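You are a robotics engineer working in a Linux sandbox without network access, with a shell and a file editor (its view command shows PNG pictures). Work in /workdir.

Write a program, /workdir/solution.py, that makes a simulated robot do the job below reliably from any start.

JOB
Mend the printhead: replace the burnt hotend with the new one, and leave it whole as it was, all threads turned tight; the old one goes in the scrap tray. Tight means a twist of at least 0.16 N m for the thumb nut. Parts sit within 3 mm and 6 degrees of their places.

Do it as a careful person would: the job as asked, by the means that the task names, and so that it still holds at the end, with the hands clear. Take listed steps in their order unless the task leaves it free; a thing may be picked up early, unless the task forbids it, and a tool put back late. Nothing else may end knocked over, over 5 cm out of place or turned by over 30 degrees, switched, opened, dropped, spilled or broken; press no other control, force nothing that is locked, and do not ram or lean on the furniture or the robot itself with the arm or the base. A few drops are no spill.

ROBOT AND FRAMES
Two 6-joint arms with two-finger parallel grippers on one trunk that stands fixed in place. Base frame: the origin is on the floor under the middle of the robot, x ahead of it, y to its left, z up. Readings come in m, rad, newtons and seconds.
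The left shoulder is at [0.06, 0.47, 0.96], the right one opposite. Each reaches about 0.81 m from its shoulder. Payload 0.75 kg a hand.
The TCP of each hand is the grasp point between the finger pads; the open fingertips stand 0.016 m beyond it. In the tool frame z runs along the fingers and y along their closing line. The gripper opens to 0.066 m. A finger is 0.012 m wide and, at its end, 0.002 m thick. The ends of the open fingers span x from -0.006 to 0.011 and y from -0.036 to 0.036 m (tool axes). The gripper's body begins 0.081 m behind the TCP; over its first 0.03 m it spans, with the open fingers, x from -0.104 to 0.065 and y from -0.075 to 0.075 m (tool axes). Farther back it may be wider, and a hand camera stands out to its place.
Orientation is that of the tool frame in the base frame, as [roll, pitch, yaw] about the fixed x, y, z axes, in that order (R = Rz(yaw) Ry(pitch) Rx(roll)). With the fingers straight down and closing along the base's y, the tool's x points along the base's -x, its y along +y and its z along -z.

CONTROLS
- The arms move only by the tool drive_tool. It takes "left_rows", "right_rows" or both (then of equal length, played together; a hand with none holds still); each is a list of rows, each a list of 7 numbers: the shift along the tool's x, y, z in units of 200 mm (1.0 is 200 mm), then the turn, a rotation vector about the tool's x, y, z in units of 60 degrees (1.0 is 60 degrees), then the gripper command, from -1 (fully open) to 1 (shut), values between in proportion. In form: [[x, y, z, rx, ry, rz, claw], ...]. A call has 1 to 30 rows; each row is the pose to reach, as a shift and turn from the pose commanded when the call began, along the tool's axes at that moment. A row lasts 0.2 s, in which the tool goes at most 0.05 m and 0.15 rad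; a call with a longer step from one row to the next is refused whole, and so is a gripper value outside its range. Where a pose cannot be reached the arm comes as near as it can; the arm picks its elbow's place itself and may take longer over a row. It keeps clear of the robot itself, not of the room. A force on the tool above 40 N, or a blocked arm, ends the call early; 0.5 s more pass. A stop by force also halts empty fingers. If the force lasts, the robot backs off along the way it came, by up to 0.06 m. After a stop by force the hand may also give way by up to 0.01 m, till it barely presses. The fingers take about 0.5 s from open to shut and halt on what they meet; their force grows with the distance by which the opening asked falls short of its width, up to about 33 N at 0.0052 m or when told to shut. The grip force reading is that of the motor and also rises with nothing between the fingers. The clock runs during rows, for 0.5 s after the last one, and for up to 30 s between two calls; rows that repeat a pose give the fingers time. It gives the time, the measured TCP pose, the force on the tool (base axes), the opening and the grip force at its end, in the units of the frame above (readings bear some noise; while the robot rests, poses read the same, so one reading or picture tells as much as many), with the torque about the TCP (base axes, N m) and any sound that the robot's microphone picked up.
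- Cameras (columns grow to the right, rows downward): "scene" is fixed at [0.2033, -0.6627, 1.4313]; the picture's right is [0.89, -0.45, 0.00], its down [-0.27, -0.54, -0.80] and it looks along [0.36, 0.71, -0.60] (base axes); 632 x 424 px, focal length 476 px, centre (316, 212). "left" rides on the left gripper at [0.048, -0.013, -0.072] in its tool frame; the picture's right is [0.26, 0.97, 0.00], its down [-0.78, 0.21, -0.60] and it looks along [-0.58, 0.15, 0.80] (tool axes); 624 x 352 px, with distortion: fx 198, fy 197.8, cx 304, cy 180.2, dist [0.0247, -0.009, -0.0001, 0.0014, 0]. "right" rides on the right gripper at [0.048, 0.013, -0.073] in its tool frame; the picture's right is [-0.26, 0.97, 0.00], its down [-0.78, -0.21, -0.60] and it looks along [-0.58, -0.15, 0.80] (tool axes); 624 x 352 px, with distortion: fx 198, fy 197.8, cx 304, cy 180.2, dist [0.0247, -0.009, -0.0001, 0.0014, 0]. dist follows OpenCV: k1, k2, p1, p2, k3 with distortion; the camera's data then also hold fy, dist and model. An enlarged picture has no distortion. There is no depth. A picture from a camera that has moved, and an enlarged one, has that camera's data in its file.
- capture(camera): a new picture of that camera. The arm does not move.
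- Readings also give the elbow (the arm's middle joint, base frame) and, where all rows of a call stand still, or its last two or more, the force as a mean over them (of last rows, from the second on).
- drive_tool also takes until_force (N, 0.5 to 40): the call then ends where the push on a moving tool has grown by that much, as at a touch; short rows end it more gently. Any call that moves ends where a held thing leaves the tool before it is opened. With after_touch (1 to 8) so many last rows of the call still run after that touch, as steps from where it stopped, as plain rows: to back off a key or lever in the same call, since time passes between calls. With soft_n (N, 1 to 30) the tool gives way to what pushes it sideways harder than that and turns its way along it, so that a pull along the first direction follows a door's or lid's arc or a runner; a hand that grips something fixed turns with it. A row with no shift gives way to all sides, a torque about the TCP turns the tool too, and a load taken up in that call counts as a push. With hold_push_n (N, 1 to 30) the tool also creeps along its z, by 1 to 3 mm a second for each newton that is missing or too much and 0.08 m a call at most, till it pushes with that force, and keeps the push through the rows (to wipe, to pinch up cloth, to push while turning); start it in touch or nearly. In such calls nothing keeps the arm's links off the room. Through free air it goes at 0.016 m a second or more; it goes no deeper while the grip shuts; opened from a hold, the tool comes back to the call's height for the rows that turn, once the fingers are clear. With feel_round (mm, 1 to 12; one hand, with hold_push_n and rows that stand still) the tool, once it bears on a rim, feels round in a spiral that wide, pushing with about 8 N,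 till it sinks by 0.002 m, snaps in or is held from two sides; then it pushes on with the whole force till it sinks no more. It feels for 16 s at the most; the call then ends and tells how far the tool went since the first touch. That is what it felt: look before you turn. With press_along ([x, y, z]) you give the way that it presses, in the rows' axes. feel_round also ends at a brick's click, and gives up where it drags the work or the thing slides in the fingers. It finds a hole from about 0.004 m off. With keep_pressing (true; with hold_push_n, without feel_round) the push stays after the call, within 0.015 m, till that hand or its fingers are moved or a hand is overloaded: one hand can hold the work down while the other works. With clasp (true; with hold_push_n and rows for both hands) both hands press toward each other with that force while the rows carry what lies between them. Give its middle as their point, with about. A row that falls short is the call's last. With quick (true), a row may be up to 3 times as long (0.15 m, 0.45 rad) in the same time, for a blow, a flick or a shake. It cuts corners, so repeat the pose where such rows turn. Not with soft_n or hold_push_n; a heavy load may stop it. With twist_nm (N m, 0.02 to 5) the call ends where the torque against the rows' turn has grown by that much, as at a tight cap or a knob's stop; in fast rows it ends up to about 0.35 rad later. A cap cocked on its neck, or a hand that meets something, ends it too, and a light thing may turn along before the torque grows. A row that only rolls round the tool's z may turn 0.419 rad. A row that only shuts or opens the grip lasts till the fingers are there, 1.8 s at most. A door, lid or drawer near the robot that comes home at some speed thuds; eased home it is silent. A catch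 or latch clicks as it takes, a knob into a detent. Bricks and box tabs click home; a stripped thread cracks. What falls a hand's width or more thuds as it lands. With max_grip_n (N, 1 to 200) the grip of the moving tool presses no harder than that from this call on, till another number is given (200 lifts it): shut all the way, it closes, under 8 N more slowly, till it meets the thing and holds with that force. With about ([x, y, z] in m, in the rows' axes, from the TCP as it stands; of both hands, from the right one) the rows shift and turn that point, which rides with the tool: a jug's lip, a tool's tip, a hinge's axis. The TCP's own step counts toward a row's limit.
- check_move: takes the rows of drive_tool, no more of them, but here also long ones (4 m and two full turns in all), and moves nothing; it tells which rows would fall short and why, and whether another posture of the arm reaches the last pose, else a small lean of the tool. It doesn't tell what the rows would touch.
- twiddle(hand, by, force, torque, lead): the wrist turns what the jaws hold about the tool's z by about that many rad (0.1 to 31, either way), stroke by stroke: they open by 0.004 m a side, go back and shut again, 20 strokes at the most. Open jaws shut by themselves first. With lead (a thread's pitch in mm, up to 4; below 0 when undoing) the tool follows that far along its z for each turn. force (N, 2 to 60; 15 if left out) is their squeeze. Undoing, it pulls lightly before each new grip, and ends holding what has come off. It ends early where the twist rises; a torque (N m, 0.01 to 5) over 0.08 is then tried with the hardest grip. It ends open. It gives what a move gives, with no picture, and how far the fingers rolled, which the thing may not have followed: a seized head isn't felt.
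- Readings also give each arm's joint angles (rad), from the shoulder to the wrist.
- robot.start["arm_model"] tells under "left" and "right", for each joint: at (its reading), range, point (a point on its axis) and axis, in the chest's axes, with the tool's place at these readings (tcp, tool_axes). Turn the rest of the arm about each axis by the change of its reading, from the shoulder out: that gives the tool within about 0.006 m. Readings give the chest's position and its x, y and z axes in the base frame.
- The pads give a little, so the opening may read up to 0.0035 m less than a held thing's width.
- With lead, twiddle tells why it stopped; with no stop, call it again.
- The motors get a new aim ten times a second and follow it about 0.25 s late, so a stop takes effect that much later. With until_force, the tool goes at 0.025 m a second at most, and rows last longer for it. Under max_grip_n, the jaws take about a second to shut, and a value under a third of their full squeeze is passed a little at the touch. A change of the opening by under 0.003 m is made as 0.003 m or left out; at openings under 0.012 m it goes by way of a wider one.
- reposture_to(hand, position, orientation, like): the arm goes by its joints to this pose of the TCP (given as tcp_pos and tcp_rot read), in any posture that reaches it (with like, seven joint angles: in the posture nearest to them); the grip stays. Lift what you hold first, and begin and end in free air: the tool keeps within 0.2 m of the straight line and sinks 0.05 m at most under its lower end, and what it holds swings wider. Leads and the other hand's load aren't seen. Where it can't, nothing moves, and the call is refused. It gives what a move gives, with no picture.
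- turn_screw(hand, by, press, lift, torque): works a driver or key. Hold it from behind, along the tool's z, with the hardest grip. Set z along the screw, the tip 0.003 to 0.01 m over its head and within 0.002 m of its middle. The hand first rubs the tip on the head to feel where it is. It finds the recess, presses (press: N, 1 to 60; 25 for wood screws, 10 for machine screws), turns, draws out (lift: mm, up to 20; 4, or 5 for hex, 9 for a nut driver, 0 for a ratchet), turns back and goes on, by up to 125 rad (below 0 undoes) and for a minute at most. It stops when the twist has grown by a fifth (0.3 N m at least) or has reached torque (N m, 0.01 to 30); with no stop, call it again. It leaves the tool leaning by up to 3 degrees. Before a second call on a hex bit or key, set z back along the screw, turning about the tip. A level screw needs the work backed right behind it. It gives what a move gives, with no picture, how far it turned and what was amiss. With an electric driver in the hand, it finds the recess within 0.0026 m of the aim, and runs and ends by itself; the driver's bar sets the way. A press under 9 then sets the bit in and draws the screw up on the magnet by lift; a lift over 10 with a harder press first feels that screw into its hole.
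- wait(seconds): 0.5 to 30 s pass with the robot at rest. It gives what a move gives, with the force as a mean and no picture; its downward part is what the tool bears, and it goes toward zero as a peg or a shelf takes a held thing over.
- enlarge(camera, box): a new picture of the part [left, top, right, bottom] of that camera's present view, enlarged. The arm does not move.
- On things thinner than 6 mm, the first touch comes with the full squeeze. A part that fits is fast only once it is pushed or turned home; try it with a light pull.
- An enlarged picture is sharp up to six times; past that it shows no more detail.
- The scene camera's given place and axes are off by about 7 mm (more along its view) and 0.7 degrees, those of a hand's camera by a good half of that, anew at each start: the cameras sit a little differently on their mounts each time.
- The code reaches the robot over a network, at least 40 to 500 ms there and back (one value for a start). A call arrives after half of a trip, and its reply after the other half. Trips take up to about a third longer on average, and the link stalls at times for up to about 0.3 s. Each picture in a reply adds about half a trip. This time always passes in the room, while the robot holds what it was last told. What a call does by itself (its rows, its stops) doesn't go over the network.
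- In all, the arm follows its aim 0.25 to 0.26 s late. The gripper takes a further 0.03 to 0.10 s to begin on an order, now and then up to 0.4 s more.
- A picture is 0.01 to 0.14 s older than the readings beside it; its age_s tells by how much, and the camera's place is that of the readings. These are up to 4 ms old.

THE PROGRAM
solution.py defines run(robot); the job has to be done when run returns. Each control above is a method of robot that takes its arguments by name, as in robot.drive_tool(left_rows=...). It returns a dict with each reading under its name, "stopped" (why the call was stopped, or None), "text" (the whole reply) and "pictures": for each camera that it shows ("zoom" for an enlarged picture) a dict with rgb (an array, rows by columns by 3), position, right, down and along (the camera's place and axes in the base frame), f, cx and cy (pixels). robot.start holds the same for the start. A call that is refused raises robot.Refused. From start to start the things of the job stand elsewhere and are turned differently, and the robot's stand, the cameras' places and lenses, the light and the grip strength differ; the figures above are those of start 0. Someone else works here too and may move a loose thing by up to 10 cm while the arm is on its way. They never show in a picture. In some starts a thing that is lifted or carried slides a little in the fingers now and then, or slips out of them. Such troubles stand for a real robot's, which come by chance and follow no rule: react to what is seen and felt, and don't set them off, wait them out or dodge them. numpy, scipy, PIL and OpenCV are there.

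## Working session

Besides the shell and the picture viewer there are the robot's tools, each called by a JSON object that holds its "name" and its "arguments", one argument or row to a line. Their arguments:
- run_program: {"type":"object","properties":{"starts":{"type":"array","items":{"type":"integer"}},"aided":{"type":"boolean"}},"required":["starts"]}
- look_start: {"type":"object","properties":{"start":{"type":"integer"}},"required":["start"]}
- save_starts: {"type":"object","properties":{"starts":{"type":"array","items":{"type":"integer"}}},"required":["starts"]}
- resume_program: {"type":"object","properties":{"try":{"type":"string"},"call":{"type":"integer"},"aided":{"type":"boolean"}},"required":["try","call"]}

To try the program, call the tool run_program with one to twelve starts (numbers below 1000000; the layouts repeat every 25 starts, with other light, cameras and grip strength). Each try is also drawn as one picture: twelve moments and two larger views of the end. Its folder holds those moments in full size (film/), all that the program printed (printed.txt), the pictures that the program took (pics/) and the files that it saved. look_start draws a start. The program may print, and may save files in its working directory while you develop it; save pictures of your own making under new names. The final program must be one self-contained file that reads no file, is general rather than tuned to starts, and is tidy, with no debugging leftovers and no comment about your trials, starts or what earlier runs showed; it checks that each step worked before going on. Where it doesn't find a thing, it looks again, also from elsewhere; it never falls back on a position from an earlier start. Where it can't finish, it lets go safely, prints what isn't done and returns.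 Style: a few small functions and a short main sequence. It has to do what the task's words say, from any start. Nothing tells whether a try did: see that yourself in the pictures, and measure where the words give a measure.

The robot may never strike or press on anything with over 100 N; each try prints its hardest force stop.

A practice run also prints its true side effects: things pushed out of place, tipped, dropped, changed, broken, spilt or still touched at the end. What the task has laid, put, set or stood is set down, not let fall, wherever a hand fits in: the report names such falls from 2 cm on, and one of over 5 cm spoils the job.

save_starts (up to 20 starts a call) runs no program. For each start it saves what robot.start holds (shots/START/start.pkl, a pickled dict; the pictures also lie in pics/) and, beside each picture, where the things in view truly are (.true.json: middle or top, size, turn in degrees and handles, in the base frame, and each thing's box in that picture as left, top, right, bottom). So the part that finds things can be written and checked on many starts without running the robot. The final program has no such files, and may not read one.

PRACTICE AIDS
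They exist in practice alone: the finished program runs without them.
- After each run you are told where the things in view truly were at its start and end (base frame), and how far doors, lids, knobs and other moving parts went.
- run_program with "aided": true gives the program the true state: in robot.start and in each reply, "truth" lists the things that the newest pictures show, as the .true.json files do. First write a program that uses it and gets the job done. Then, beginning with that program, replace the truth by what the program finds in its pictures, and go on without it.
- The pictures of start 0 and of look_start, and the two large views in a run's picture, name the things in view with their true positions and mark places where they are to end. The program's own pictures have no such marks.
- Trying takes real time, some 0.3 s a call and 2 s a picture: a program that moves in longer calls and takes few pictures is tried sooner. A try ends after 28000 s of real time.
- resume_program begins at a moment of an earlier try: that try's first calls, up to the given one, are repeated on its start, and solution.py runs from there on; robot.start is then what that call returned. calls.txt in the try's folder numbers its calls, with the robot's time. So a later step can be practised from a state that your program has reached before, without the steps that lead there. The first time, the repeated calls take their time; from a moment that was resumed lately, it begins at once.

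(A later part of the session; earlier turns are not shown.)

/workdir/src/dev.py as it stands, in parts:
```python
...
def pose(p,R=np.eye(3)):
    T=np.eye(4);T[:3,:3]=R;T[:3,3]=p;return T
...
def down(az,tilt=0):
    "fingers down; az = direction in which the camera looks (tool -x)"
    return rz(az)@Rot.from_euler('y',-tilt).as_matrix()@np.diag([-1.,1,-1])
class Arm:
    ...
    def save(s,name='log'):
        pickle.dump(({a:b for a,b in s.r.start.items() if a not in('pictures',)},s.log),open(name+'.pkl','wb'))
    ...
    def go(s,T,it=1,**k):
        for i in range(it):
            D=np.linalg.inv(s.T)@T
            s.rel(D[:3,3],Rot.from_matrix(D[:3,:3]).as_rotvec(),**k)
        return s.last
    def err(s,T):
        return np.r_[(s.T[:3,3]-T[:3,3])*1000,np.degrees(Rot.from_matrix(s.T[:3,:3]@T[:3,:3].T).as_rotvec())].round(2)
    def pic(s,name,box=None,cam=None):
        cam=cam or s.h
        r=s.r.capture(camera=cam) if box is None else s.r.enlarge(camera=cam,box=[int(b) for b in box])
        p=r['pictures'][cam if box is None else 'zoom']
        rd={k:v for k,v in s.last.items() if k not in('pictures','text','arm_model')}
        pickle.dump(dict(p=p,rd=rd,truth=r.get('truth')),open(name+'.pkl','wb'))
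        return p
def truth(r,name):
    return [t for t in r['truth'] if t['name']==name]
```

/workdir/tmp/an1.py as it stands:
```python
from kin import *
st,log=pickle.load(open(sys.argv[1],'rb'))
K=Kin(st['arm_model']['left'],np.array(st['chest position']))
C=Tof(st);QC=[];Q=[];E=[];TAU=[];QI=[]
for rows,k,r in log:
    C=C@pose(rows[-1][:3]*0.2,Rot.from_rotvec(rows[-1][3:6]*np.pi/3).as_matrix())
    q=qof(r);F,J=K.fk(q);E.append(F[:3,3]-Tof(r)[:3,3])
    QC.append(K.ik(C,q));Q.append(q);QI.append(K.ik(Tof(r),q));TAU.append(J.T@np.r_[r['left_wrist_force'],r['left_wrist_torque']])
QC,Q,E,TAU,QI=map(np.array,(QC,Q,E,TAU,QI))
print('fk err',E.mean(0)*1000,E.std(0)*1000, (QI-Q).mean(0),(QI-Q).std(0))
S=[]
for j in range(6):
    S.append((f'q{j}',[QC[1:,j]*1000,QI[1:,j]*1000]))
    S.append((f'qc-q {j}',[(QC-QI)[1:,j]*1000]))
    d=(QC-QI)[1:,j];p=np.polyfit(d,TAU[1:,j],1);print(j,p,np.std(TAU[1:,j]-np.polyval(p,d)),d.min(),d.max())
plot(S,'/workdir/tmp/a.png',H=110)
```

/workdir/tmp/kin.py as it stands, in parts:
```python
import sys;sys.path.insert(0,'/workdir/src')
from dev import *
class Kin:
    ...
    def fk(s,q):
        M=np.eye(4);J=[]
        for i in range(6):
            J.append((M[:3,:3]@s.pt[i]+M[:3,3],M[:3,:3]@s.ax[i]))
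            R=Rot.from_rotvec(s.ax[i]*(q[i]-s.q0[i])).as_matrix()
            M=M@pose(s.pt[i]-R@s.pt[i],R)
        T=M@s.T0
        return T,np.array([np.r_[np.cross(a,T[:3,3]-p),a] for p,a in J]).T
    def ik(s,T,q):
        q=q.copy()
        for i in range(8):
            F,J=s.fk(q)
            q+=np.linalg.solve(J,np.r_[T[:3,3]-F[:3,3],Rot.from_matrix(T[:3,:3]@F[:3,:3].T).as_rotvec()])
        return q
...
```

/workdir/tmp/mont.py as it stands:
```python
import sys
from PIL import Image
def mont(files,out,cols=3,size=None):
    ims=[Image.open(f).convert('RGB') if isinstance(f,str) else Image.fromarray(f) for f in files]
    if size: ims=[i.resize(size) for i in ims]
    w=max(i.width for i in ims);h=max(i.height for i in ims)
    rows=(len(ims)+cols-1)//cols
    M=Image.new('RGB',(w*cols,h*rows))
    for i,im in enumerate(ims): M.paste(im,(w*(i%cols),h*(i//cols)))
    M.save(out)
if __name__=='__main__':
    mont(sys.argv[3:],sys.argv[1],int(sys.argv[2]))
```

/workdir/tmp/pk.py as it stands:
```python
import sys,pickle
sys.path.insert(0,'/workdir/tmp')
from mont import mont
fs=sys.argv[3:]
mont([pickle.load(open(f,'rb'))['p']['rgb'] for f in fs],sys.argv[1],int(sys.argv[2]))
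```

View /workdir/tmp/a.png

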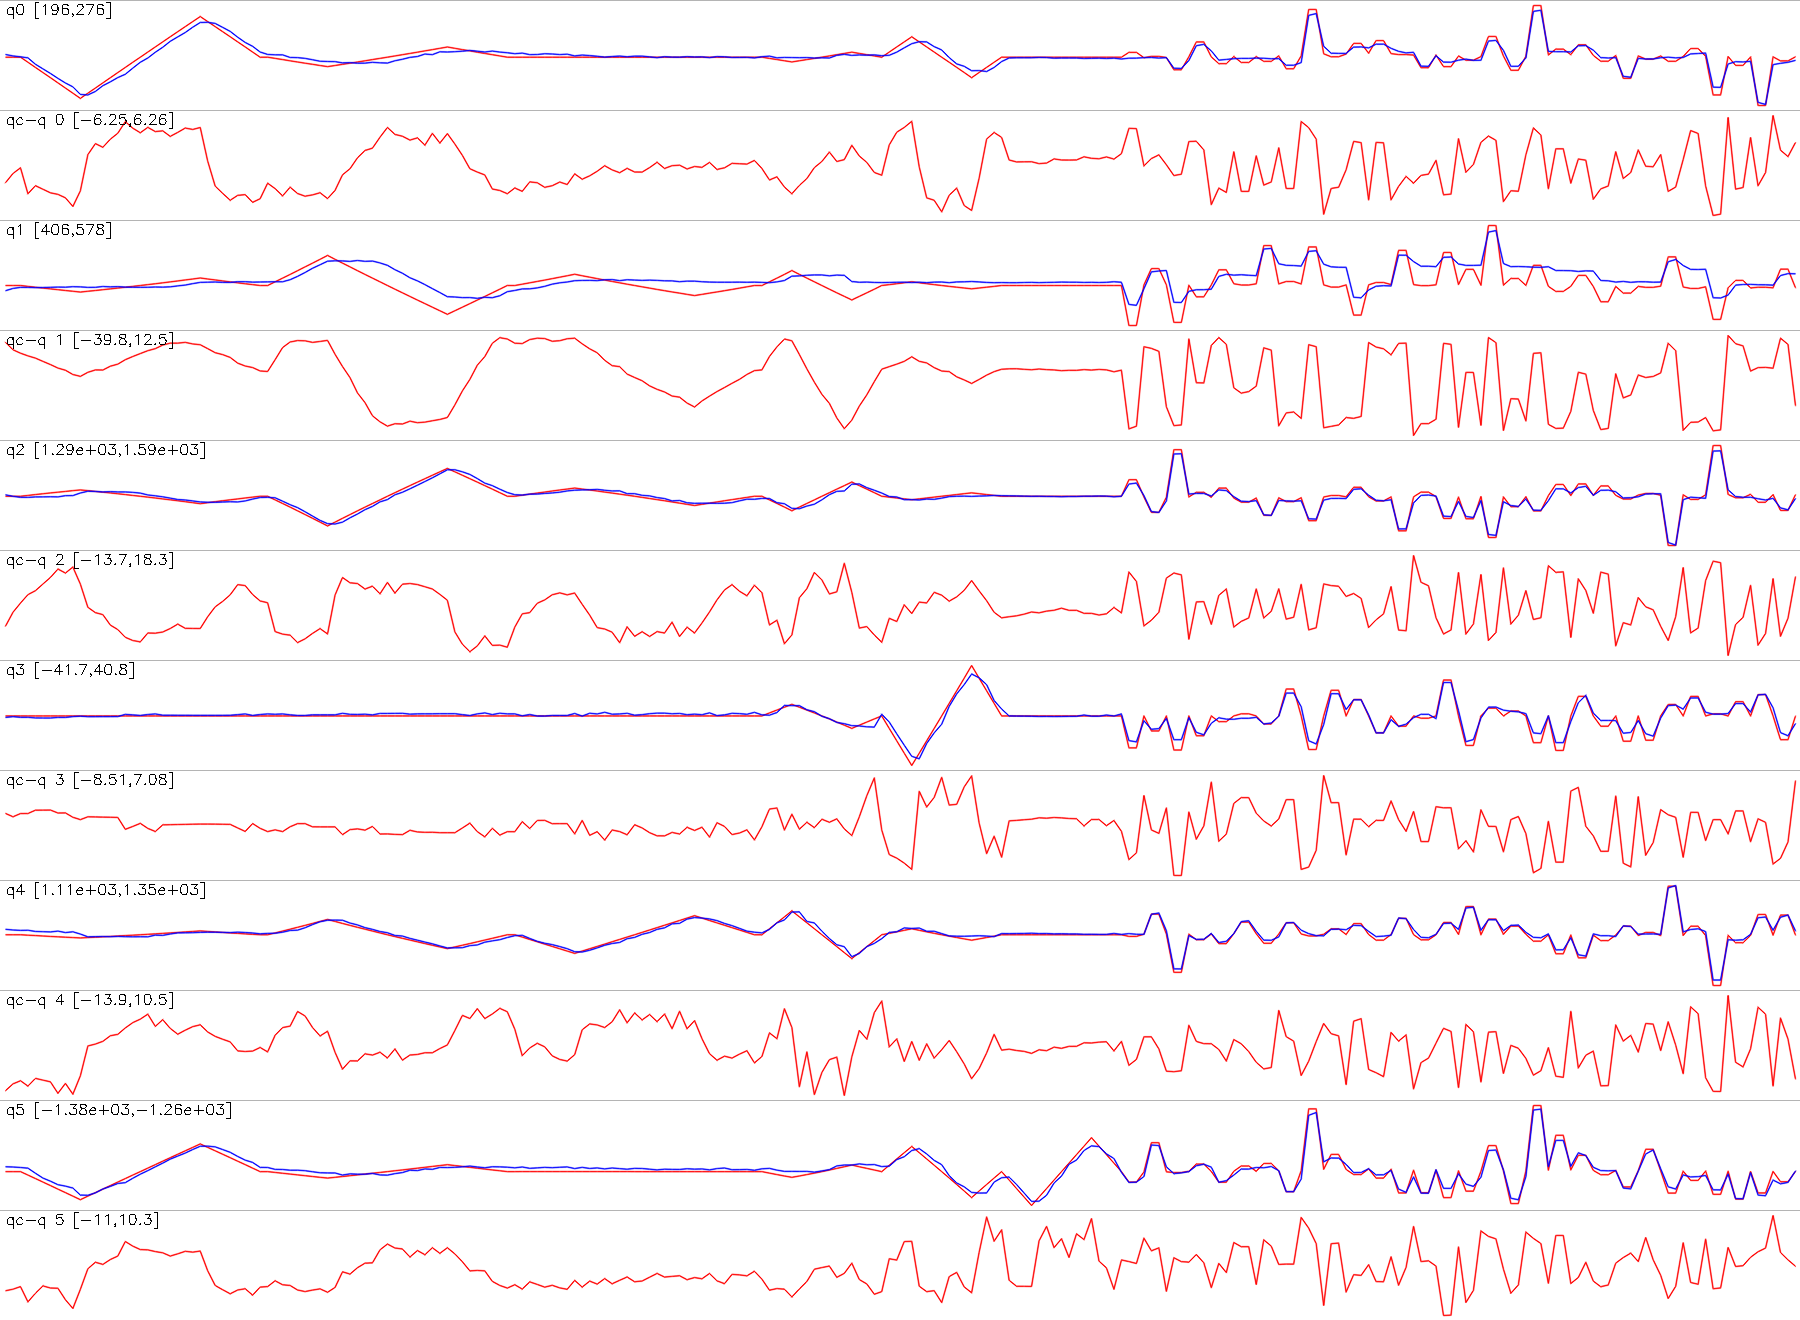

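```bash
cd /workdir; sed -n '/^class Kin/,/^def qof/p' tmp/kin.py >> src/dev.py; cat > src/x3.py <<'E'
def run(robot):
    L=Arm(robot,'left')
    K=Kin(robot.start['arm_model']['left'],np.array(robot.start['chest position']))
    C=[L.T]
    def goq(qs):
        rows=[]
        for q in qs:
            D=np.linalg.inv(C[0])@K.fk(q)[0]
            rows.append([*(D[:3,3]/0.2),*(Rot.from_matrix(D[:3,:3]).as_rotvec()/(np.pi/3)),-1])
        L.rows(rows);C[0]=K.fk(qs[-1])[0]
    T=pose([0.52,0.36,0.90],down(-np.pi/2))
    q0=K.ik(L.T,K.q0);q=K.ik(T,q0+[0,0,0,0,0,-1.3])
    goq([q0+(q-q0)*t for t in np.linspace(0,1,20)])
    for sgn in (1,-1):
        s=sgn*np.array([1,1,-1,1,-1,1.])
        goq([q+s*0.02,q+s*0.04,q+s*0.06]);q=q+s*0.06
        for i in range(3): goq([q])
        goq([q]*20)
        for i in range(30):
            q=q+s*0.0004;goq([q])
        for i in range(10):
            q=q+s*0.003;goq([q])
        for i in range(6):
            goq([q+s*0.001*k for k in range(1,11)]);q=q+s*0.01
        for i in range(3):
            goq([q+s*0.02]);q=q+s*0.02
    L.save()
E
cat src/dev.py src/x3.py > solution.py
```

```text
(no output)
```

{"name": "run_program", "arguments": {
  "starts": [1],
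  "aided": true
}}

```text
start 1: the program ran to its end; ended at 138 s after 109 calls; force stops 0; side effects: none; picture: runs/007_start1/film.png
truly, at the start (base frame, m): print head stand middle [0.561, 0.337, 0.782], turned -92.0 degrees; new hotend middle [0.663, 0.066, 0.76], turned 89.0 degrees; clamp plate middle [0.562, 0.347, 0.788], turned -92.0 degrees; heat sink fan middle [0.562, 0.347, 0.799], turned -92.0 degrees; fan guard middle [0.562, 0.347, 0.811], turned -92.0 degrees; air duct middle [0.563, 0.386, 0.776], turned -92.0 degrees; thumb nut middle [0.581, 0.326, 0.821], turned -92.0 degrees; thumb nut middle [0.542, 0.368, 0.821], turned -92.0 degrees; scrap tray top [0.644, -0.316, 0.752], turned -93.0 degrees; print head board middle [0.584, -0.118, 0.744], turned -93.0 degrees
truly, at the end (base frame, m): print head stand middle [0.561, 0.337, 0.782], turned -92.0 degrees; new hotend middle [0.663, 0.066, 0.76], turned 89.0 degrees; clamp plate middle [0.562, 0.347, 0.788], turned -92.0 degrees; heat sink fan middle [0.562, 0.347, 0.799], turned -92.0 degrees; fan guard middle [0.562, 0.347, 0.811], turned -92.0 degrees; air duct middle [0.563, 0.386, 0.776], turned -92.0 degrees; thumb nut middle [0.581, 0.326, 0.821], turned -92.0 degrees; thumb nut middle [0.542, 0.368, 0.821], turned -92.0 degrees; scrap tray top [0.644, -0.316, 0.752], turned -93.0 degrees; print head board middle [0.584, -0.118, 0.744], turned -93.0 degrees
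```

```bash
cd /workdir/tmp; sed -i 's/^plot(S.*/plot(S[1::2],"\/workdir\/tmp\/a.png",H=130,W=1400)\nprint(((QC-QI)[[1,2,3,4,5,56,57,58,59,60]]*1000).round(1));print((np.diff(QI[5:36],axis=0)*1000).round(1).T);print(Q[5:25].T)/' an1.py; python3 an1.py ../runs/007_start1/log.pkl
```

```text
fk err [-0.0289 -0.0574 -0.0853] [0.2453 0.3713 0.3183] [-0.0002 -0.0002 -0.      0.0001  0.0001 -0.0001] [0.0007 0.0008 0.0012 0.0008 0.0012 0.0011]
0 [ 9.6121 -0.0729] 0.2791707236375045 -0.0034155230434598227 0.005533979070058426
1 [-2.8484  0.2914] 0.5325295199191307 -0.04584681280266023 0.007225244322487057
2 [-362.7852    3.3517] 1.5148803829518631 -0.0056828164140478865 0.020157711457145178
3 [-28.4982   0.0373] 0.14842021921840398 -0.006651117496160628 0.01124262922393629
4 [-321.855    -2.4138] 0.9435663985613114 -0.01830316094105311 0.000703481344791923
5 [-5.3497 -0.0032] 0.03588782790002165 -0.01097161066603336 0.007192024683461362
[[  2.3   7.2  -5.7   7.2  -8.    2.7]
 [  1.8   5.1  -2.4   7.3  -9.1   2.1]
 [  2.    4.8  -0.8   7.2 -10.5   4.3]
 [  1.4   5.3  -1.4   7.9  -8.4   2.5]
 [  1.6   4.2   0.    6.4  -6.3   4.1]
 [ -1.2 -40.4  13.    2.3  -2.4  -2.9]
 [ -1.3 -39.8  12.6   2.3  -2.6  -3.1]
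 [ -1.1 -39.4  12.6   2.3  -3.   -2.9]
 [ -1.7 -37.4  12.4   2.6  -4.8  -3.9]
 [ -2.3 -36.2  10.5   3.   -1.8  -4.8]]
[[ 0.1  0.2  0.3  0.7  0.1  0.3  0.3 -0.8  1.1 -0.6  0.3  1.4  1.   0.3 -0.   0.2  0.9  0.2  0.2  0.2  0.1  1.6  0.7  1.1  0.1 -0.5 -0.1  0.1  0.1 -0.3]
 [ 0.4  0.4  0.5  1.3  0.6 -0.2  0.5  0.8  1.5  0.   0.7  2.5 -1.1 -0.1  0.2  0.2  1.   0.2  0.2  0.1  0.6  1.   0.8  0.7  0.4 -0.4  0.3  0.4  0.4  0.8]
 [-0.7 -0.6 -0.9 -2.  -1.4  0.4 -0.9 -1.2 -0.9  0.  -1.6 -5.3  2.2  0.5  0.3 -0.  -1.3 -0.  -0.  -0.2 -1.4 -1.8 -1.4  0.2 -0.7  1.3 -0.6 -0.7 -0.7 -0.6]
 [-0.  -0.1 -0.   5.6 -0.  -0.3 -0.   2.2 -2.1  2.1 -0.   1.4  3.1 -0.   0.  -0.   1.1 -0.  -0.  -0.  -0.  -0.3 -1.   6.5 -0.   1.9 -0.  -0.  -0.   0. ]
 [ 0.3  0.1  0.4  1.1  0.8 -1.1  0.4  0.  -0.1 -0.6  0.9  0.2 -4.5 -0.4 -0.5 -0.2  0.1 -0.2 -0.2  0.1  0.8  0.5  1.  -1.   0.3 -2.3  0.2  0.3  0.3 -0.1]
 [ 0.2  2.2  0.4  0.7  0.1  0.4  0.4 -3.5  1.8 -1.4  0.3  0.1  4.9  0.2 -0.   0.2 -1.5  0.2  0.2  0.2  0.1  3.7 -1.   2.8  0.2 -2.2 -0.   0.2  0.2 -0.3]]
[[ 0.293  0.295  0.295  0.295  0.295  0.295  0.295  0.295  0.295  0.295  0.295  0.295  0.298  0.298  0.298  0.298  0.298  0.298  0.3    0.3  ]
 [ 0.532  0.532  0.532  0.532  0.532  0.532  0.534  0.534  0.534  0.536  0.536  0.536  0.539  0.539  0.539  0.541  0.541  0.541  0.541  0.541]
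 [ 1.374  1.374  1.372  1.372  1.372  1.37   1.37   1.37   1.368  1.368  1.367  1.367  1.36   1.36   1.361  1.361  1.361  1.36   1.36   1.36 ]
 [ 0.052  0.052  0.052  0.052  0.058  0.058  0.059  0.059  0.059  0.059  0.059  0.059  0.059  0.065  0.065  0.065  0.065  0.065  0.065  0.065]
 [ 1.18   1.18   1.18   1.18   1.18   1.18   1.18   1.18   1.18   1.18   1.18   1.18   1.18   1.176  1.176  1.176  1.176  1.176  1.176  1.176]
 [-1.279 -1.278 -1.278 -1.278 -1.278 -1.278 -1.278 -1.278 -1.278 -1.278 -1.278 -1.278 -1.278 -1.274 -1.274 -1.274 -1.274 -1.274 -1.274 -1.274]]
```

View /workdir/tmp/a.png

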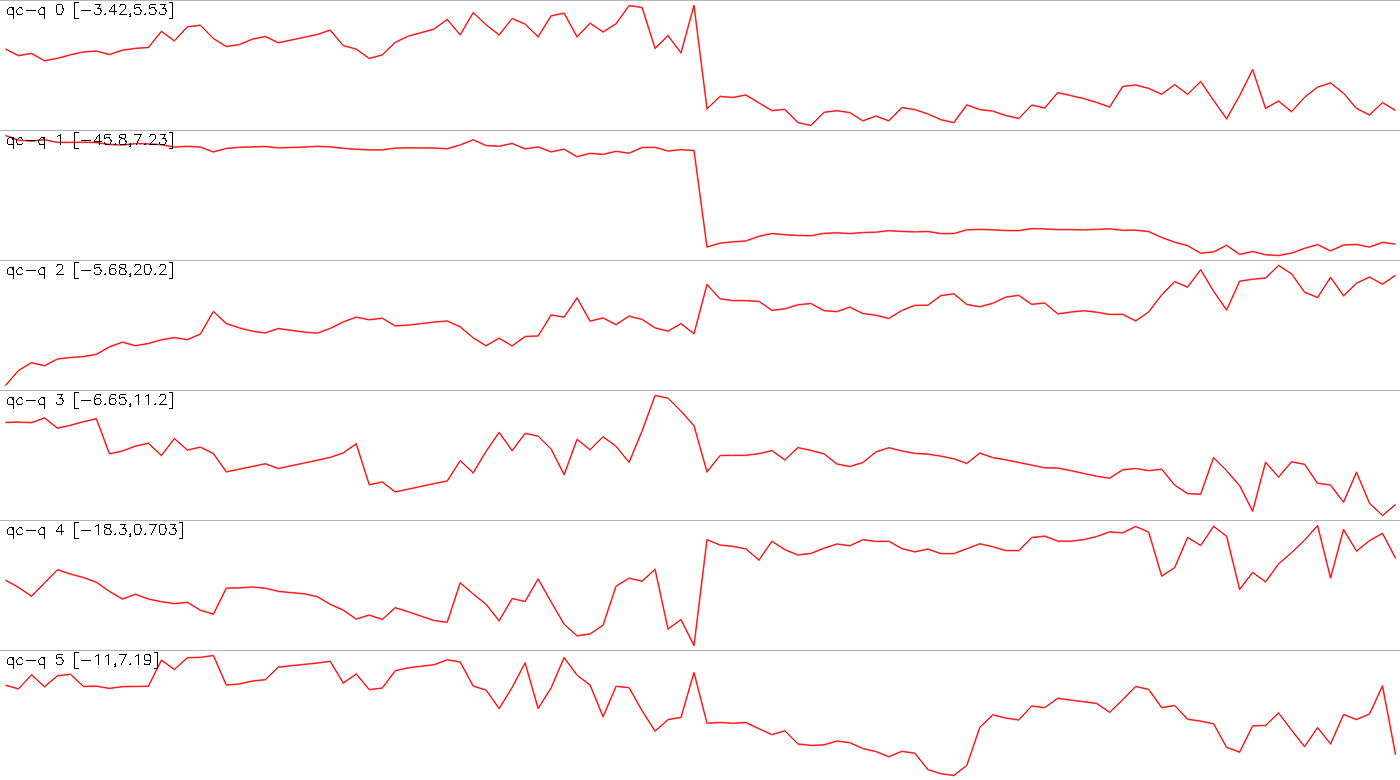

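```bash
cd /workdir; cat >> src/dev.py <<'E'
def proj(p,X):
    X=np.atleast_2d(X)-p['position'];Z=X@p['along']
    return np.c_[p['cx']+p['f']*(X@p['right'])/Z,p['cy']+p.get('fy',p['f'])*(X@p['down'])/Z]
def zbox(c,z,W=624,H=352):
    w,h=W/z,H/z
    l=int(np.clip(c[0]-w/2,0,W-w));t=int(np.clip(c[1]-h/2,0,H-h))
    return [l,t,l+int(w),t+int(h)]
E
cat > src/x4.py <<'E'
def run(robot):
    L=Arm(robot,'left')
    g=truth(robot.start,'fan guard')[0]
    c=np.array(g['centre']);c[2]=0.785;yaw=np.radians(g['yaw'])
    cam=np.array([0.048,-0.013,-0.072]);ray=np.array([-0.58,0.15,0.8])-0.42*np.array([-0.78,0.21,-0.6]);ray/=np.linalg.norm(ray)
    k=0
    for az,tilt,d in [(0,0,0.24),(0,25,0.24),(-45,25,0.24),(-90,25,0.24),(-90,0,0.22),(-90,-15,0.22),(-135,0,0.24),(-135,15,0.24),(-45,-10,0.22),(45,25,0.24),(90,25,0.24),(90,0,0.22),(90,-15,0.22),(135,10,0.24),(0,45,0.24),(30,45,0.24),(-30,45,0.24)]:
        R=down(np.radians(az),np.radians(tilt))
        T=pose(c-R@(cam+ray*d),R)
        if k and abs(az-paz)>100: L.go(pose([c[0]-0.05,c[1],0.95],down(0)))
        paz=az
        L.go(T,it=2);print(k,T[:3,3],L.err(T))
        p=L.pic(f'a{k:02d}')
        L.pic(f'b{k:02d}',zbox(proj(p,c)[0],2.2))
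        L.pic(f'c{k:02d}',zbox(proj(p,c+[0,0,0.01])[0],4))
        k+=1
E
cat src/dev.py src/x4.py > solution.py
```

```text
(no output)
```

{"name": "run_program", "arguments": {
  "starts": [13],
  "aided": true
}}

```text
start 13: the program ran to its end; ended at 58 s after 86 calls; force stops 0; side effects: none; picture: runs/008_start13/film.png
truly, at the start (base frame, m): print head stand middle [0.503, 0.291, 0.782], turned -90.0 degrees; new hotend middle [0.653, 0.046, 0.76], turned 91.0 degrees; clamp plate middle [0.503, 0.301, 0.788], turned -90.0 degrees; heat sink fan middle [0.503, 0.301, 0.799], turned -90.0 degrees; fan guard middle [0.503, 0.301, 0.811], turned -90.0 degrees; air duct middle [0.503, 0.34, 0.776], turned -90.0 degrees; thumb nut middle [0.523, 0.281, 0.821], turned -90.0 degrees; thumb nut middle [0.483, 0.321, 0.821], turned -90.0 degrees; scrap tray top [0.646, -0.336, 0.752], turned -91.0 degrees; print head board middle [0.58, -0.14, 0.744], turned -91.0 degrees
truly, at the end (base frame, m): print head stand middle [0.503, 0.291, 0.782], turned -90.0 degrees; new hotend middle [0.653, 0.046, 0.76], turned 91.0 degrees; clamp plate middle [0.503, 0.301, 0.788], turned -90.0 degrees; heat sink fan middle [0.503, 0.301, 0.799], turned -90.0 degrees; fan guard middle [0.503, 0.301, 0.811], turned -90.0 degrees; air duct middle [0.503, 0.34, 0.776], turned -90.0 degrees; thumb nut middle [0.523, 0.281, 0.821], turned -90.0 degrees; thumb nut middle [0.483, 0.321, 0.821], turned -90.0 degrees; burnt hotend middle [0.503, 0.308, 0.772], turned 52.0 degrees; scrap tray top [0.646, -0.336, 0.752], turned -91.0 degrees; print head board middle [0.58, -0.14, 0.744], turned -91.0 degrees
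0 [0.4951 0.3003 0.946 ] [ 0.5  -0.01 -0.4  -0.03 -0.29  0.03]
1 [0.4278 0.3003 0.9276] [-1.1   0.79 -0.27  0.08 -0.61  0.02]
2 [0.4493 0.3537 0.9276] [-0.24 -0.19  0.93 -0.36 -0.1  -0.1 ]
3 [0.5023 0.3762 0.9276] [ 0.29  0.7  -0.07  0.19 -0.02  0.02]
4 [0.5035 0.3042 0.9266] [ 0.35  0.86  0.72  0.29  0.09 -0.33]
5 [0.5035 0.2675 0.9226] [ 1.55 -0.19  0.    0.07  0.09  0.32]
6 [0.5081 0.3071 0.946 ] [-0.2   0.23  0.2  -0.02 -0.02 -0.31]
7 [0.5374 0.3363 0.9385] [ 0.62 -0.85  1.13 -0.47 -0.05  0.08]
8 [0.5184 0.2862 0.925 ] [ 0.15 -0.29  0.01 -0.08  0.2   0.25]
9 [0.4503 0.2473 0.9276] [ 0.89 -0.24 -0.47  0.13 -0.01  0.34]
10 [0.5037 0.2258 0.9276] [-0.09 -0.3  -0.57  0.1   0.08  0.37]
11 [0.5025 0.2978 0.9266] [ 0.95 -0.06 -0.58 -0.57  0.09  0.1 ]
12 [0.5025 0.3345 0.9226] [ 0.55  0.59  0.9  -0.41 -0.2   0.04]
13 [0.5288 0.2762 0.9422] [ 0.74 -0.42  1.42  0.36  0.08  0.39]
14 [0.3836 0.3003 0.8933] [-0.37  0.29  5.15 -0.34 -0.89 -0.03]
15 [0.3999 0.2407 0.8933] [ 0.29 -0.49 -0.15 -0.07 -0.01  0.34]
16 [0.3992 0.3601 0.8933] [ -0.53 -23.02  -5.75   0.08   1.     9.62]
```

```bash
cd /workdir/runs/008_start13; cat printed.txt; python3 ../../tmp/pk.py ../../tmp/a.png 3 b00.pkl b01.pkl b03.pkl b05.pkl b07.pkl b09.pkl b10.pkl b12.pkl b14.pkl c14.pkl c15.pkl c16.pkl
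```

```text
0 [0.4951 0.3003 0.946 ] [ 0.5  -0.01 -0.4  -0.03 -0.29  0.03]
1 [0.4278 0.3003 0.9276] [-1.1   0.79 -0.27  0.08 -0.61  0.02]
2 [0.4493 0.3537 0.9276] [-0.24 -0.19  0.93 -0.36 -0.1  -0.1 ]
3 [0.5023 0.3762 0.9276] [ 0.29  0.7  -0.07  0.19 -0.02  0.02]
4 [0.5035 0.3042 0.9266] [ 0.35  0.86  0.72  0.29  0.09 -0.33]
5 [0.5035 0.2675 0.9226] [ 1.55 -0.19  0.    0.07  0.09  0.32]
6 [0.5081 0.3071 0.946 ] [-0.2   0.23  0.2  -0.02 -0.02 -0.31]
7 [0.5374 0.3363 0.9385] [ 0.62 -0.85  1.13 -0.47 -0.05  0.08]
8 [0.5184 0.2862 0.925 ] [ 0.15 -0.29  0.01 -0.08  0.2   0.25]
9 [0.4503 0.2473 0.9276] [ 0.89 -0.24 -0.47  0.13 -0.01  0.34]
10 [0.5037 0.2258 0.9276] [-0.09 -0.3  -0.57  0.1   0.08  0.37]
11 [0.5025 0.2978 0.9266] [ 0.95 -0.06 -0.58 -0.57  0.09  0.1 ]
12 [0.5025 0.3345 0.9226] [ 0.55  0.59  0.9  -0.41 -0.2   0.04]
13 [0.5288 0.2762 0.9422] [ 0.74 -0.42  1.42  0.36  0.08  0.39]
14 [0.3836 0.3003 0.8933] [-0.37  0.29  5.15 -0.34 -0.89 -0.03]
15 [0.3999 0.2407 0.8933] [ 0.29 -0.49 -0.15 -0.07 -0.01  0.34]
16 [0.3992 0.3601 0.8933] [ -0.53 -23.02  -5.75   0.08   1.     9.62]
```

View /workdir/tmp/a.png

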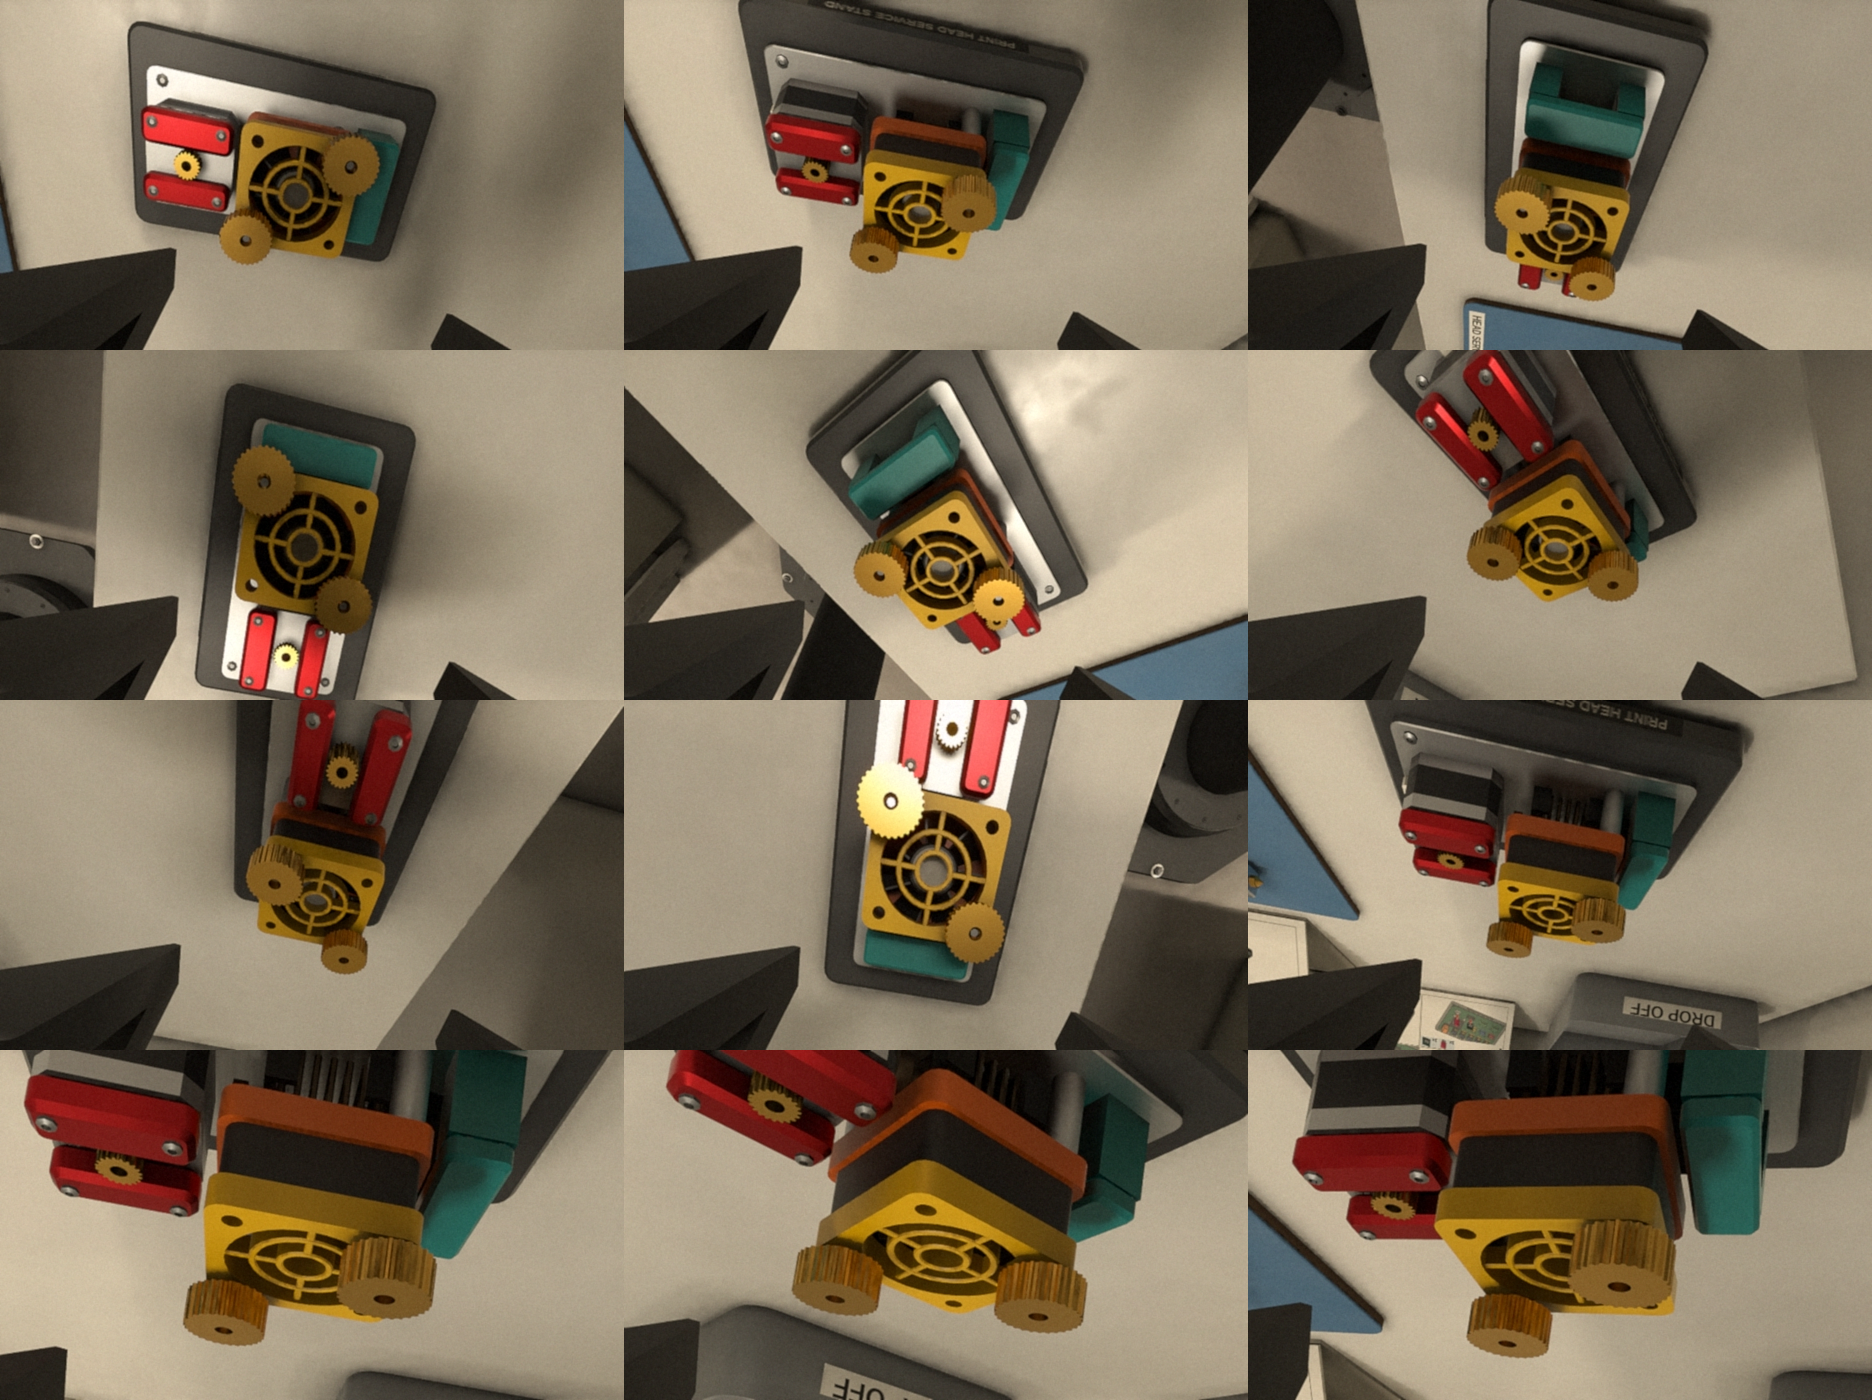

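```bash
cd /workdir; cat > src/vis.py <<'E'
import cv2
import numpy as np
from scipy.spatial import ConvexHull
from scipy.spatial.transform import Rotation

MM = 0.001
DEG = np.pi / 180


# ---------------------------------------------------------------- geometry

def pose(p=(0, 0, 0), R=None):
    T = np.eye(4)
    T[:3, 3] = p
    if R is not None:
        T[:3, :3] = R
    return T


def rot(v):
    return Rotation.from_rotvec(v).as_matrix()


def rotvec(R):
    return Rotation.from_matrix(R).as_rotvec()


def planar(x, y, z, yaw):
    return pose((x, y, z), rot((0, 0, yaw)))


def yaw_of(T):
    return np.arctan2(T[1, 0], T[0, 0])


def inv(T):
    return pose(-T[:3, :3].T @ T[:3, 3], T[:3, :3].T)


def apply(T, X):
    return np.asarray(X) @ T[:3, :3].T + T[:3, 3]


def gap(A, B):
    """Shift and turn, in the outer frame's axes, that take pose A to pose B."""
    return np.r_[B[:3, 3] - A[:3, 3], rotvec(B[:3, :3] @ A[:3, :3].T)]


def moved(T, d):
    return pose(T[:3, 3] + d[:3], rot(d[3:]) @ T[:3, :3])


def norm(v):
    return np.linalg.norm(v, axis=-1)


# ---------------------------------------------------------------- shapes (sizes in mm)

def outline(lx, ly, r, z, at=(0, 0), n=5):
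    """Rectangle at height z whose corners are cut by arcs of n points."""
    pts = []
    for k, (sx, sy) in enumerate([(1, 1), (-1, 1), (-1, -1), (1, -1)]):
        for a in (k + np.linspace(0, 1, n)) * np.pi / 2:
            pts.append((at[0] + sx * (lx / 2 - r) + r * np.cos(a), at[1] + sy * (ly / 2 - r) + r * np.sin(a), z))
    return np.array(pts)


def circle(r, z, at=(0, 0), n=24):
    a = np.arange(n) * 2 * np.pi / n
    return np.c_[at[0] + r * np.cos(a), at[1] + r * np.sin(a), np.full(n, z)]


def slab(lx, ly, r, z0, z1, at=(0, 0), top=0.0, foot=0.0, n=5):
    """Corner points of a rounded block with chamfers at its top and foot."""
    levels = [(z0, foot), (z1, top)] + [(z0 + foot, 0)] * (foot > 0) + [(z1 - top, 0)] * (top > 0)
    return np.vstack([outline(lx - 2 * c, ly - 2 * c, max(r - c, 0.05), z, at, n) for z, c in levels])


def rod(r, z0, z1, at=(0, 0), n=24):
    return np.vstack([circle(r, z0, at, n), circle(r, z1, at, n)])


class Model:
    """Convex solids, and loops drawn on upward faces, as points along their edges."""

    def __init__(self, solids, loops=(), shades=(), pitch=1.5):
        up = np.array([0, 0, 1.0])
        self.planes, edges, base = [], [], 0
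        for k, pts in enumerate([*solids, *shades]):
            hull = ConvexHull(pts)
            self.planes.append(np.unique(hull.equations.round(5), axis=0) * [1, 1, 1, MM])
            normal = hull.equations[:, :3]
            for f, others in enumerate(hull.neighbors if k < len(solids) else ()):
                for j, g in enumerate(others):
                    if g > f and normal[f] @ normal[g] < 0.999:
                        edges.append((*(base + np.delete(hull.simplices[f], j)), normal[f], normal[g], k))
            base += len(pts) * (k < len(solids))
        for pts in loops:
            edges += [(base + i, base + (i + 1) % len(pts), up, up, -1) for i in range(len(pts))]
            base += len(pts)
        self.corners = np.vstack([*solids, *loops]) * MM
        a, b, n1, n2, owner = map(np.array, zip(*edges))
        span = self.corners[b] - self.corners[a]
        count = np.maximum(1, np.round(norm(span) / (pitch * MM))).astype(int)
        e = np.repeat(np.arange(len(a)), count)
        self.ends = a[e], b[e], np.concatenate([(np.arange(c) + 0.5) / c for c in count])[:, None]
        self.points = self.corners[a[e]] + span[e] * self.ends[2]
        self.tangent = (span / norm(span)[:, None])[e]
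        self.length = (norm(span) / count)[e] / (pitch * MM)
        self.n1, self.n2, self.owner = n1[e], n2[e], owner[e]
        self.crease = (np.sum(self.n1 * self.n2, 1) < 0.5) | (self.owner < 0)

    def facing(self, eye):
        """Which edge points make an outline or a sharp crease as seen from eye, and which an outline."""
        ray = eye - self.points
        f1, f2 = np.sum(ray * self.n1, 1) > 0, np.sum(ray * self.n2, 1) > 0
        return (f1 != f2) | (f1 & f2 & self.crease), f1 != f2

    def hides(self, eye, X, grow=-0.1 * MM):
        """Which of the points X lie behind this model as seen from eye."""
        hidden = np.zeros(len(X), bool)
        for planes in self.planes:
            d0 = X @ planes[:, :3].T + planes[:, 3] - grow
            d1 = eye @ planes[:, :3].T + planes[:, 3] - grow
            t = d0 / (d0 - d1 + 1e-12)
            enter = np.where(d0 > 0, np.where(d1 > 0, 9, t), 0).max(1)
            leave = np.where((d1 > 0) & (d0 <= 0), t, 1).min(1)
            hidden |= enter < leave
        return hidden


# ---------------------------------------------------------------- pictures

class Picture:
    """An enlarged (distortion-free) picture; poses are given in its camera's frame."""

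    def __init__(self, data):
        self.rgb = data['rgb']
        self.f = np.array([data['f'], data.get('fy', data['f'])])
        self.c = np.array([data['cx'], data['cy']]) - 0.5
        self.size = np.array(self.rgb.shape[1::-1])
        self.given = pose(data['position'], Rotation.from_matrix(
            np.c_[data['right'], data['down'], data['along']]).as_matrix())
        self.tone = cv2.GaussianBlur(np.log(self.rgb.astype(np.float32) + 25), (0, 0), 0.7)

    def project(self, X):
        return X[..., :2] / np.maximum(X[..., 2:], 1e-3) * self.f + self.c

    def ray(self, px):
        px = np.asarray(px, float)
        return np.concatenate([(px - self.c) / self.f, np.ones(px.shape[:-1] + (1,))], -1)

    def sample(self, image, px):
        px = px.astype(np.float32)
        return cv2.remap(image, px[..., 0], px[..., 1], cv2.INTER_LINEAR, borderMode=cv2.BORDER_REPLICATE)

    def visible(self, model, T, others=()):
        """Indices of the model's edge points that show, and their weights."""
        shown, rim = model.facing(inv(T)[:3, 3])
        i = np.flatnonzero(shown)
        X = apply(T, model.points[i])
        px = self.project(X)
        i = i[(X[:, 2] > 0.02) & np.all((px > 4) & (px < self.size - 5), 1)]
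        i = i[~model.hides(inv(T)[:3, 3], model.points[i])]
        for other, To, grow in others:
            i = i[~other.hides(inv(To)[:3, 3], apply(inv(To) @ T, model.points[i]), grow)]
        return i, model.length[i] * np.where(rim[i] | (model.owner[i] < 0), 1.0, 0.5)

    def normals(self, X, tangent):
        px = self.project(X)
        t = self.project(X + 1e-4 * tangent) - px
        t /= norm(t)[..., None] + 1e-9
        return px, t[..., ::-1] * [1, -1]

    def edges(self, px, n, reach):
        """Offsets and strengths of colour edges along the normals n through the pixels px."""
        s = np.arange(-reach - 2, reach + 3)
        line = px[:, None] + s[None, :, None] * n[:, None]
        t = (n[:, ::-1] * [1, -1])[:, None]
        profile = sum(self.sample(self.tone, line + k * t) for k in (-1.5, 0, 1.5)) / 3
        g = norm(profile[:, 2:] - profile[:, :-2])
        left, mid, right = g[:, :-2], g[:, 1:-1], g[:, 2:]
        peak = (mid > left) & (mid >= right) & (mid > 0.05)
        offset = s[2:-2] + 0.5 * (left - right) / np.minimum(left - 2 * mid + right, -1e-6)
        return np.where(peak, offset, 1e3), np.where(peak, mid / (mid + 0.25), 0)
E
cat > tmp/vt.py <<'E'
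import sys,pickle,glob
sys.path[:0]=['/workdir/src','/workdir/tmp']
from vis import *
from mont import mont
np.set_printoptions(precision=3,suppress=True,linewidth=200)
def load(f):
    d=pickle.load(open(f,'rb'));p=Picture(d['p']);p.rd=d['rd'];p.truth=d.get('truth');p.name=f;return p
def match(pic,X,t,sig):
    px,n=pic.normals(X,t)
    off,st=pic.edges(px,n,int(np.ceil(2.5*sig))+1)
    sc=st*np.exp(-0.5*(off/sig)**2);k=sc.argmax(1);r=np.arange(len(k))
    return px,n,np.where(sc[r,k]>0,off[r,k],0),sc[r,k]
def fit(pic,parts,T,sigs=(8,8,5,5,3,3,2,1.5,1,1),others=(),verbose=False):
    "parts: list of (model, pose in the group)"
    for sig in sigs:
        Xs,ts,ws=[],[],[]
        for m,A in parts:
            i,w=pic.visible(m,T@A,[(o,T@B,-1e-4) for o,B in parts if o is not m or B is not A]+list(others))
            Xs.append(apply(T@A,m.points[i]));ts.append(m.tangent[i]@(T@A)[:3,:3].T);ws.append(w)
        X,t,w=np.vstack(Xs),np.vstack(ts),np.concatenate(ws)
        px,n,off,sc=match(pic,X,t,sig)
        g=np.c_[n*pic.f,-np.sum(n*(px-pic.c),1)]/X[:,2:]
        J=np.c_[g,np.cross(X-T[:3,3],g)]
        W=w*sc
        d=np.linalg.solve(J.T@(J*W[:,None])+np.diag([1e4]*3+[10]*3),J.T@(W*off))
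        T=moved(T,d)
    return T,(w*(sc>0.1)).sum()/w.sum()
def draw(pic,parts,T,scale=2,crop=None,others=()):
    im=cv2.resize(pic.rgb,None,fx=scale,fy=scale,interpolation=cv2.INTER_CUBIC)
    for m,A in parts:
        i,w=pic.visible(m,T@A,[(o,T@B,-1e-4) for o,B in parts if o is not m or B is not A]+list(others))
        for p in (pic.project(apply(T@A,m.points[i]))+0.5)*scale-0.5:
            cv2.circle(im,tuple(np.round(p*16).astype(int)),14,(0,255,255) ,-1,cv2.LINE_AA,4)
    return im
def ortho(pic,T,z,x0,x1,y0,y1,res=8,grid=10,plane='z'):
    xs=x0+(np.arange((x1-x0)*res))/res;ys=y1-(np.arange((y1-y0)*res))/res
    Xg,Yg=np.meshgrid(xs,ys);Z=np.full_like(Xg,z)
    P=np.stack({'z':[Xg,Yg,Z],'y':[Xg,Z,Yg],'x':[Z,Xg,Yg]}[plane],-1)*MM
    im=pic.sample(pic.rgb,pic.project(apply(T,P)))
    im=(255*(im/255.)**0.7).astype(np.uint8)
    for x in range(int(np.ceil(x0/grid))*grid,x1,grid):
        im[::4,(x-x0)*res]=(0,255,255);cv2.putText(im,str(x),((x-x0)*res+2,10),0,0.4,(255,0,255))
    for y in range(int(np.ceil((y0+1)/grid))*grid,y1+1,grid):
        im[(y1-y)*res,::4]=(0,255,255);cv2.putText(im,str(y),(2,(y1-y)*res-2),0,0.4,(255,0,255))
    return im
E
cat > tmp/b1.py <<'E'
from vt import *
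I=np.eye(4)
H=[(20,20),(-20,20),(-20,-20),(20,-20)]
guard=Model([slab(54,54,5,67,75)],[circle(2.6,75,h,12) for h in H[1::2]]+[circle(23,75,n=48)])
clamp=Model([slab(54,54,5,44,52)])
nut=Model([rod(12,78,88,h) for h in H[::2]],[circle(2.4,88,h,12) for h in H[::2]])
base=Model([slab(160,100,8,3,16,(10,0),top=2)])
parts=[(guard,I),(clamp,I),(nut,I),(base,I)]
S=planar(0.503,0.301,0.74,-np.pi/2)
out=[];res={}
for k in range(16):
    p=load(f'../runs/008_start13/b{k:02d}.pkl')
    T=inv(p.given)@S
    hsv=cv2.cvtColor(p.rgb,cv2.COLOR_RGB2HSV);m=(hsv[...,0]>14)&(hsv[...,0]<28)&(hsv[...,1]>170)
    m=cv2.morphologyEx(m.astype(np.uint8),cv2.MORPH_CLOSE,np.ones((15,15)));n,l,s,c=cv2.connectedComponentsWithStats(m);c=c[1+s[1:,4].argmax()]
    a=apply(T,[0,0,0.076]);b=p.ray(c);ax=np.cross(a/norm(a),b/norm(b));T=pose(R=rot(ax))@T
    T,q=fit(p,parts,T,sigs=(12,12,12,8,8,8,5,5,5,3,3,3,2,2,1.5,1,1))
    C=S@inv(T);d=gap(p.given,C)
    print(k,round(q,2),d[:3]*1000,d[3:]/DEG)
    res[k]=T
    out.append(draw(p,parts,T,1))
pickle.dump(res,open('T13.pkl','wb'))
p=load('../runs/008_start13/b00.pkl');print(p.f,p.c,p.size)
mont([ortho(load(f'../runs/008_start13/b{k:02d}.pkl'),res[k],z,-80,100,-55,55,res=5) for k,z in [(0,20),(0,52),(5,20),(5,52),(12,75),(0,16)]],'a.png',2)
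E
cd tmp; time python3 b1.py
```

```text
0 0.87 [-4.071  1.855  6.45 ] [ 2.52   0.625 -3.575]
1 0.89 [-7.467  4.348 -0.133] [ 3.639 -0.801 -3.453]
2 0.8 [-1.161 11.815  0.83 ] [ 0.995 -0.087 -4.533]
3 0.63 [  3.528 -11.236  14.176] [ 4.839  0.235 -3.297]
4 0.79 [4.657 5.925 7.666] [ 2.002  0.255 -3.686]
5 0.89 [ 4.144  3.034 10.072] [ 2.385  0.483 -3.25 ]
6 0.78 [  9.431 -16.018  10.086] [ 5.16   0.76  -3.614]
7 0.69 [-5.106 -0.758 18.657] [ 2.143 -3.38  -3.722]
8 0.87 [-0.659  4.158  8.646] [ 2.11   0.406 -3.378]
9 0.65 [ 1.168 10.152 19.747] [-0.454  2.538 -3.749]
10 0.61 [0.351 3.454 8.234] [ 0.278  0.861 -1.988]
11 0.83 [ -0.938 -13.809   1.495] [ 4.133  0.837 -3.766]
12 0.87 [-1.602 -7.902  4.503] [ 2.127  0.484 -4.12 ]
13 0.89 [  2.408 -10.121   5.302] [ 2.146  0.327 -3.65 ]
14 0.67 [-18.077   7.301 -23.704] [ 2.825 -8.947 -2.944]
15 0.84 [-6.447  0.042 -4.059] [ 4.041 -1.822 -2.983]
[438.3 438.3] [315.5 358.7] [624 350]
real	0m3.797s
user	0m3.669s
sys	0m0.248s
```

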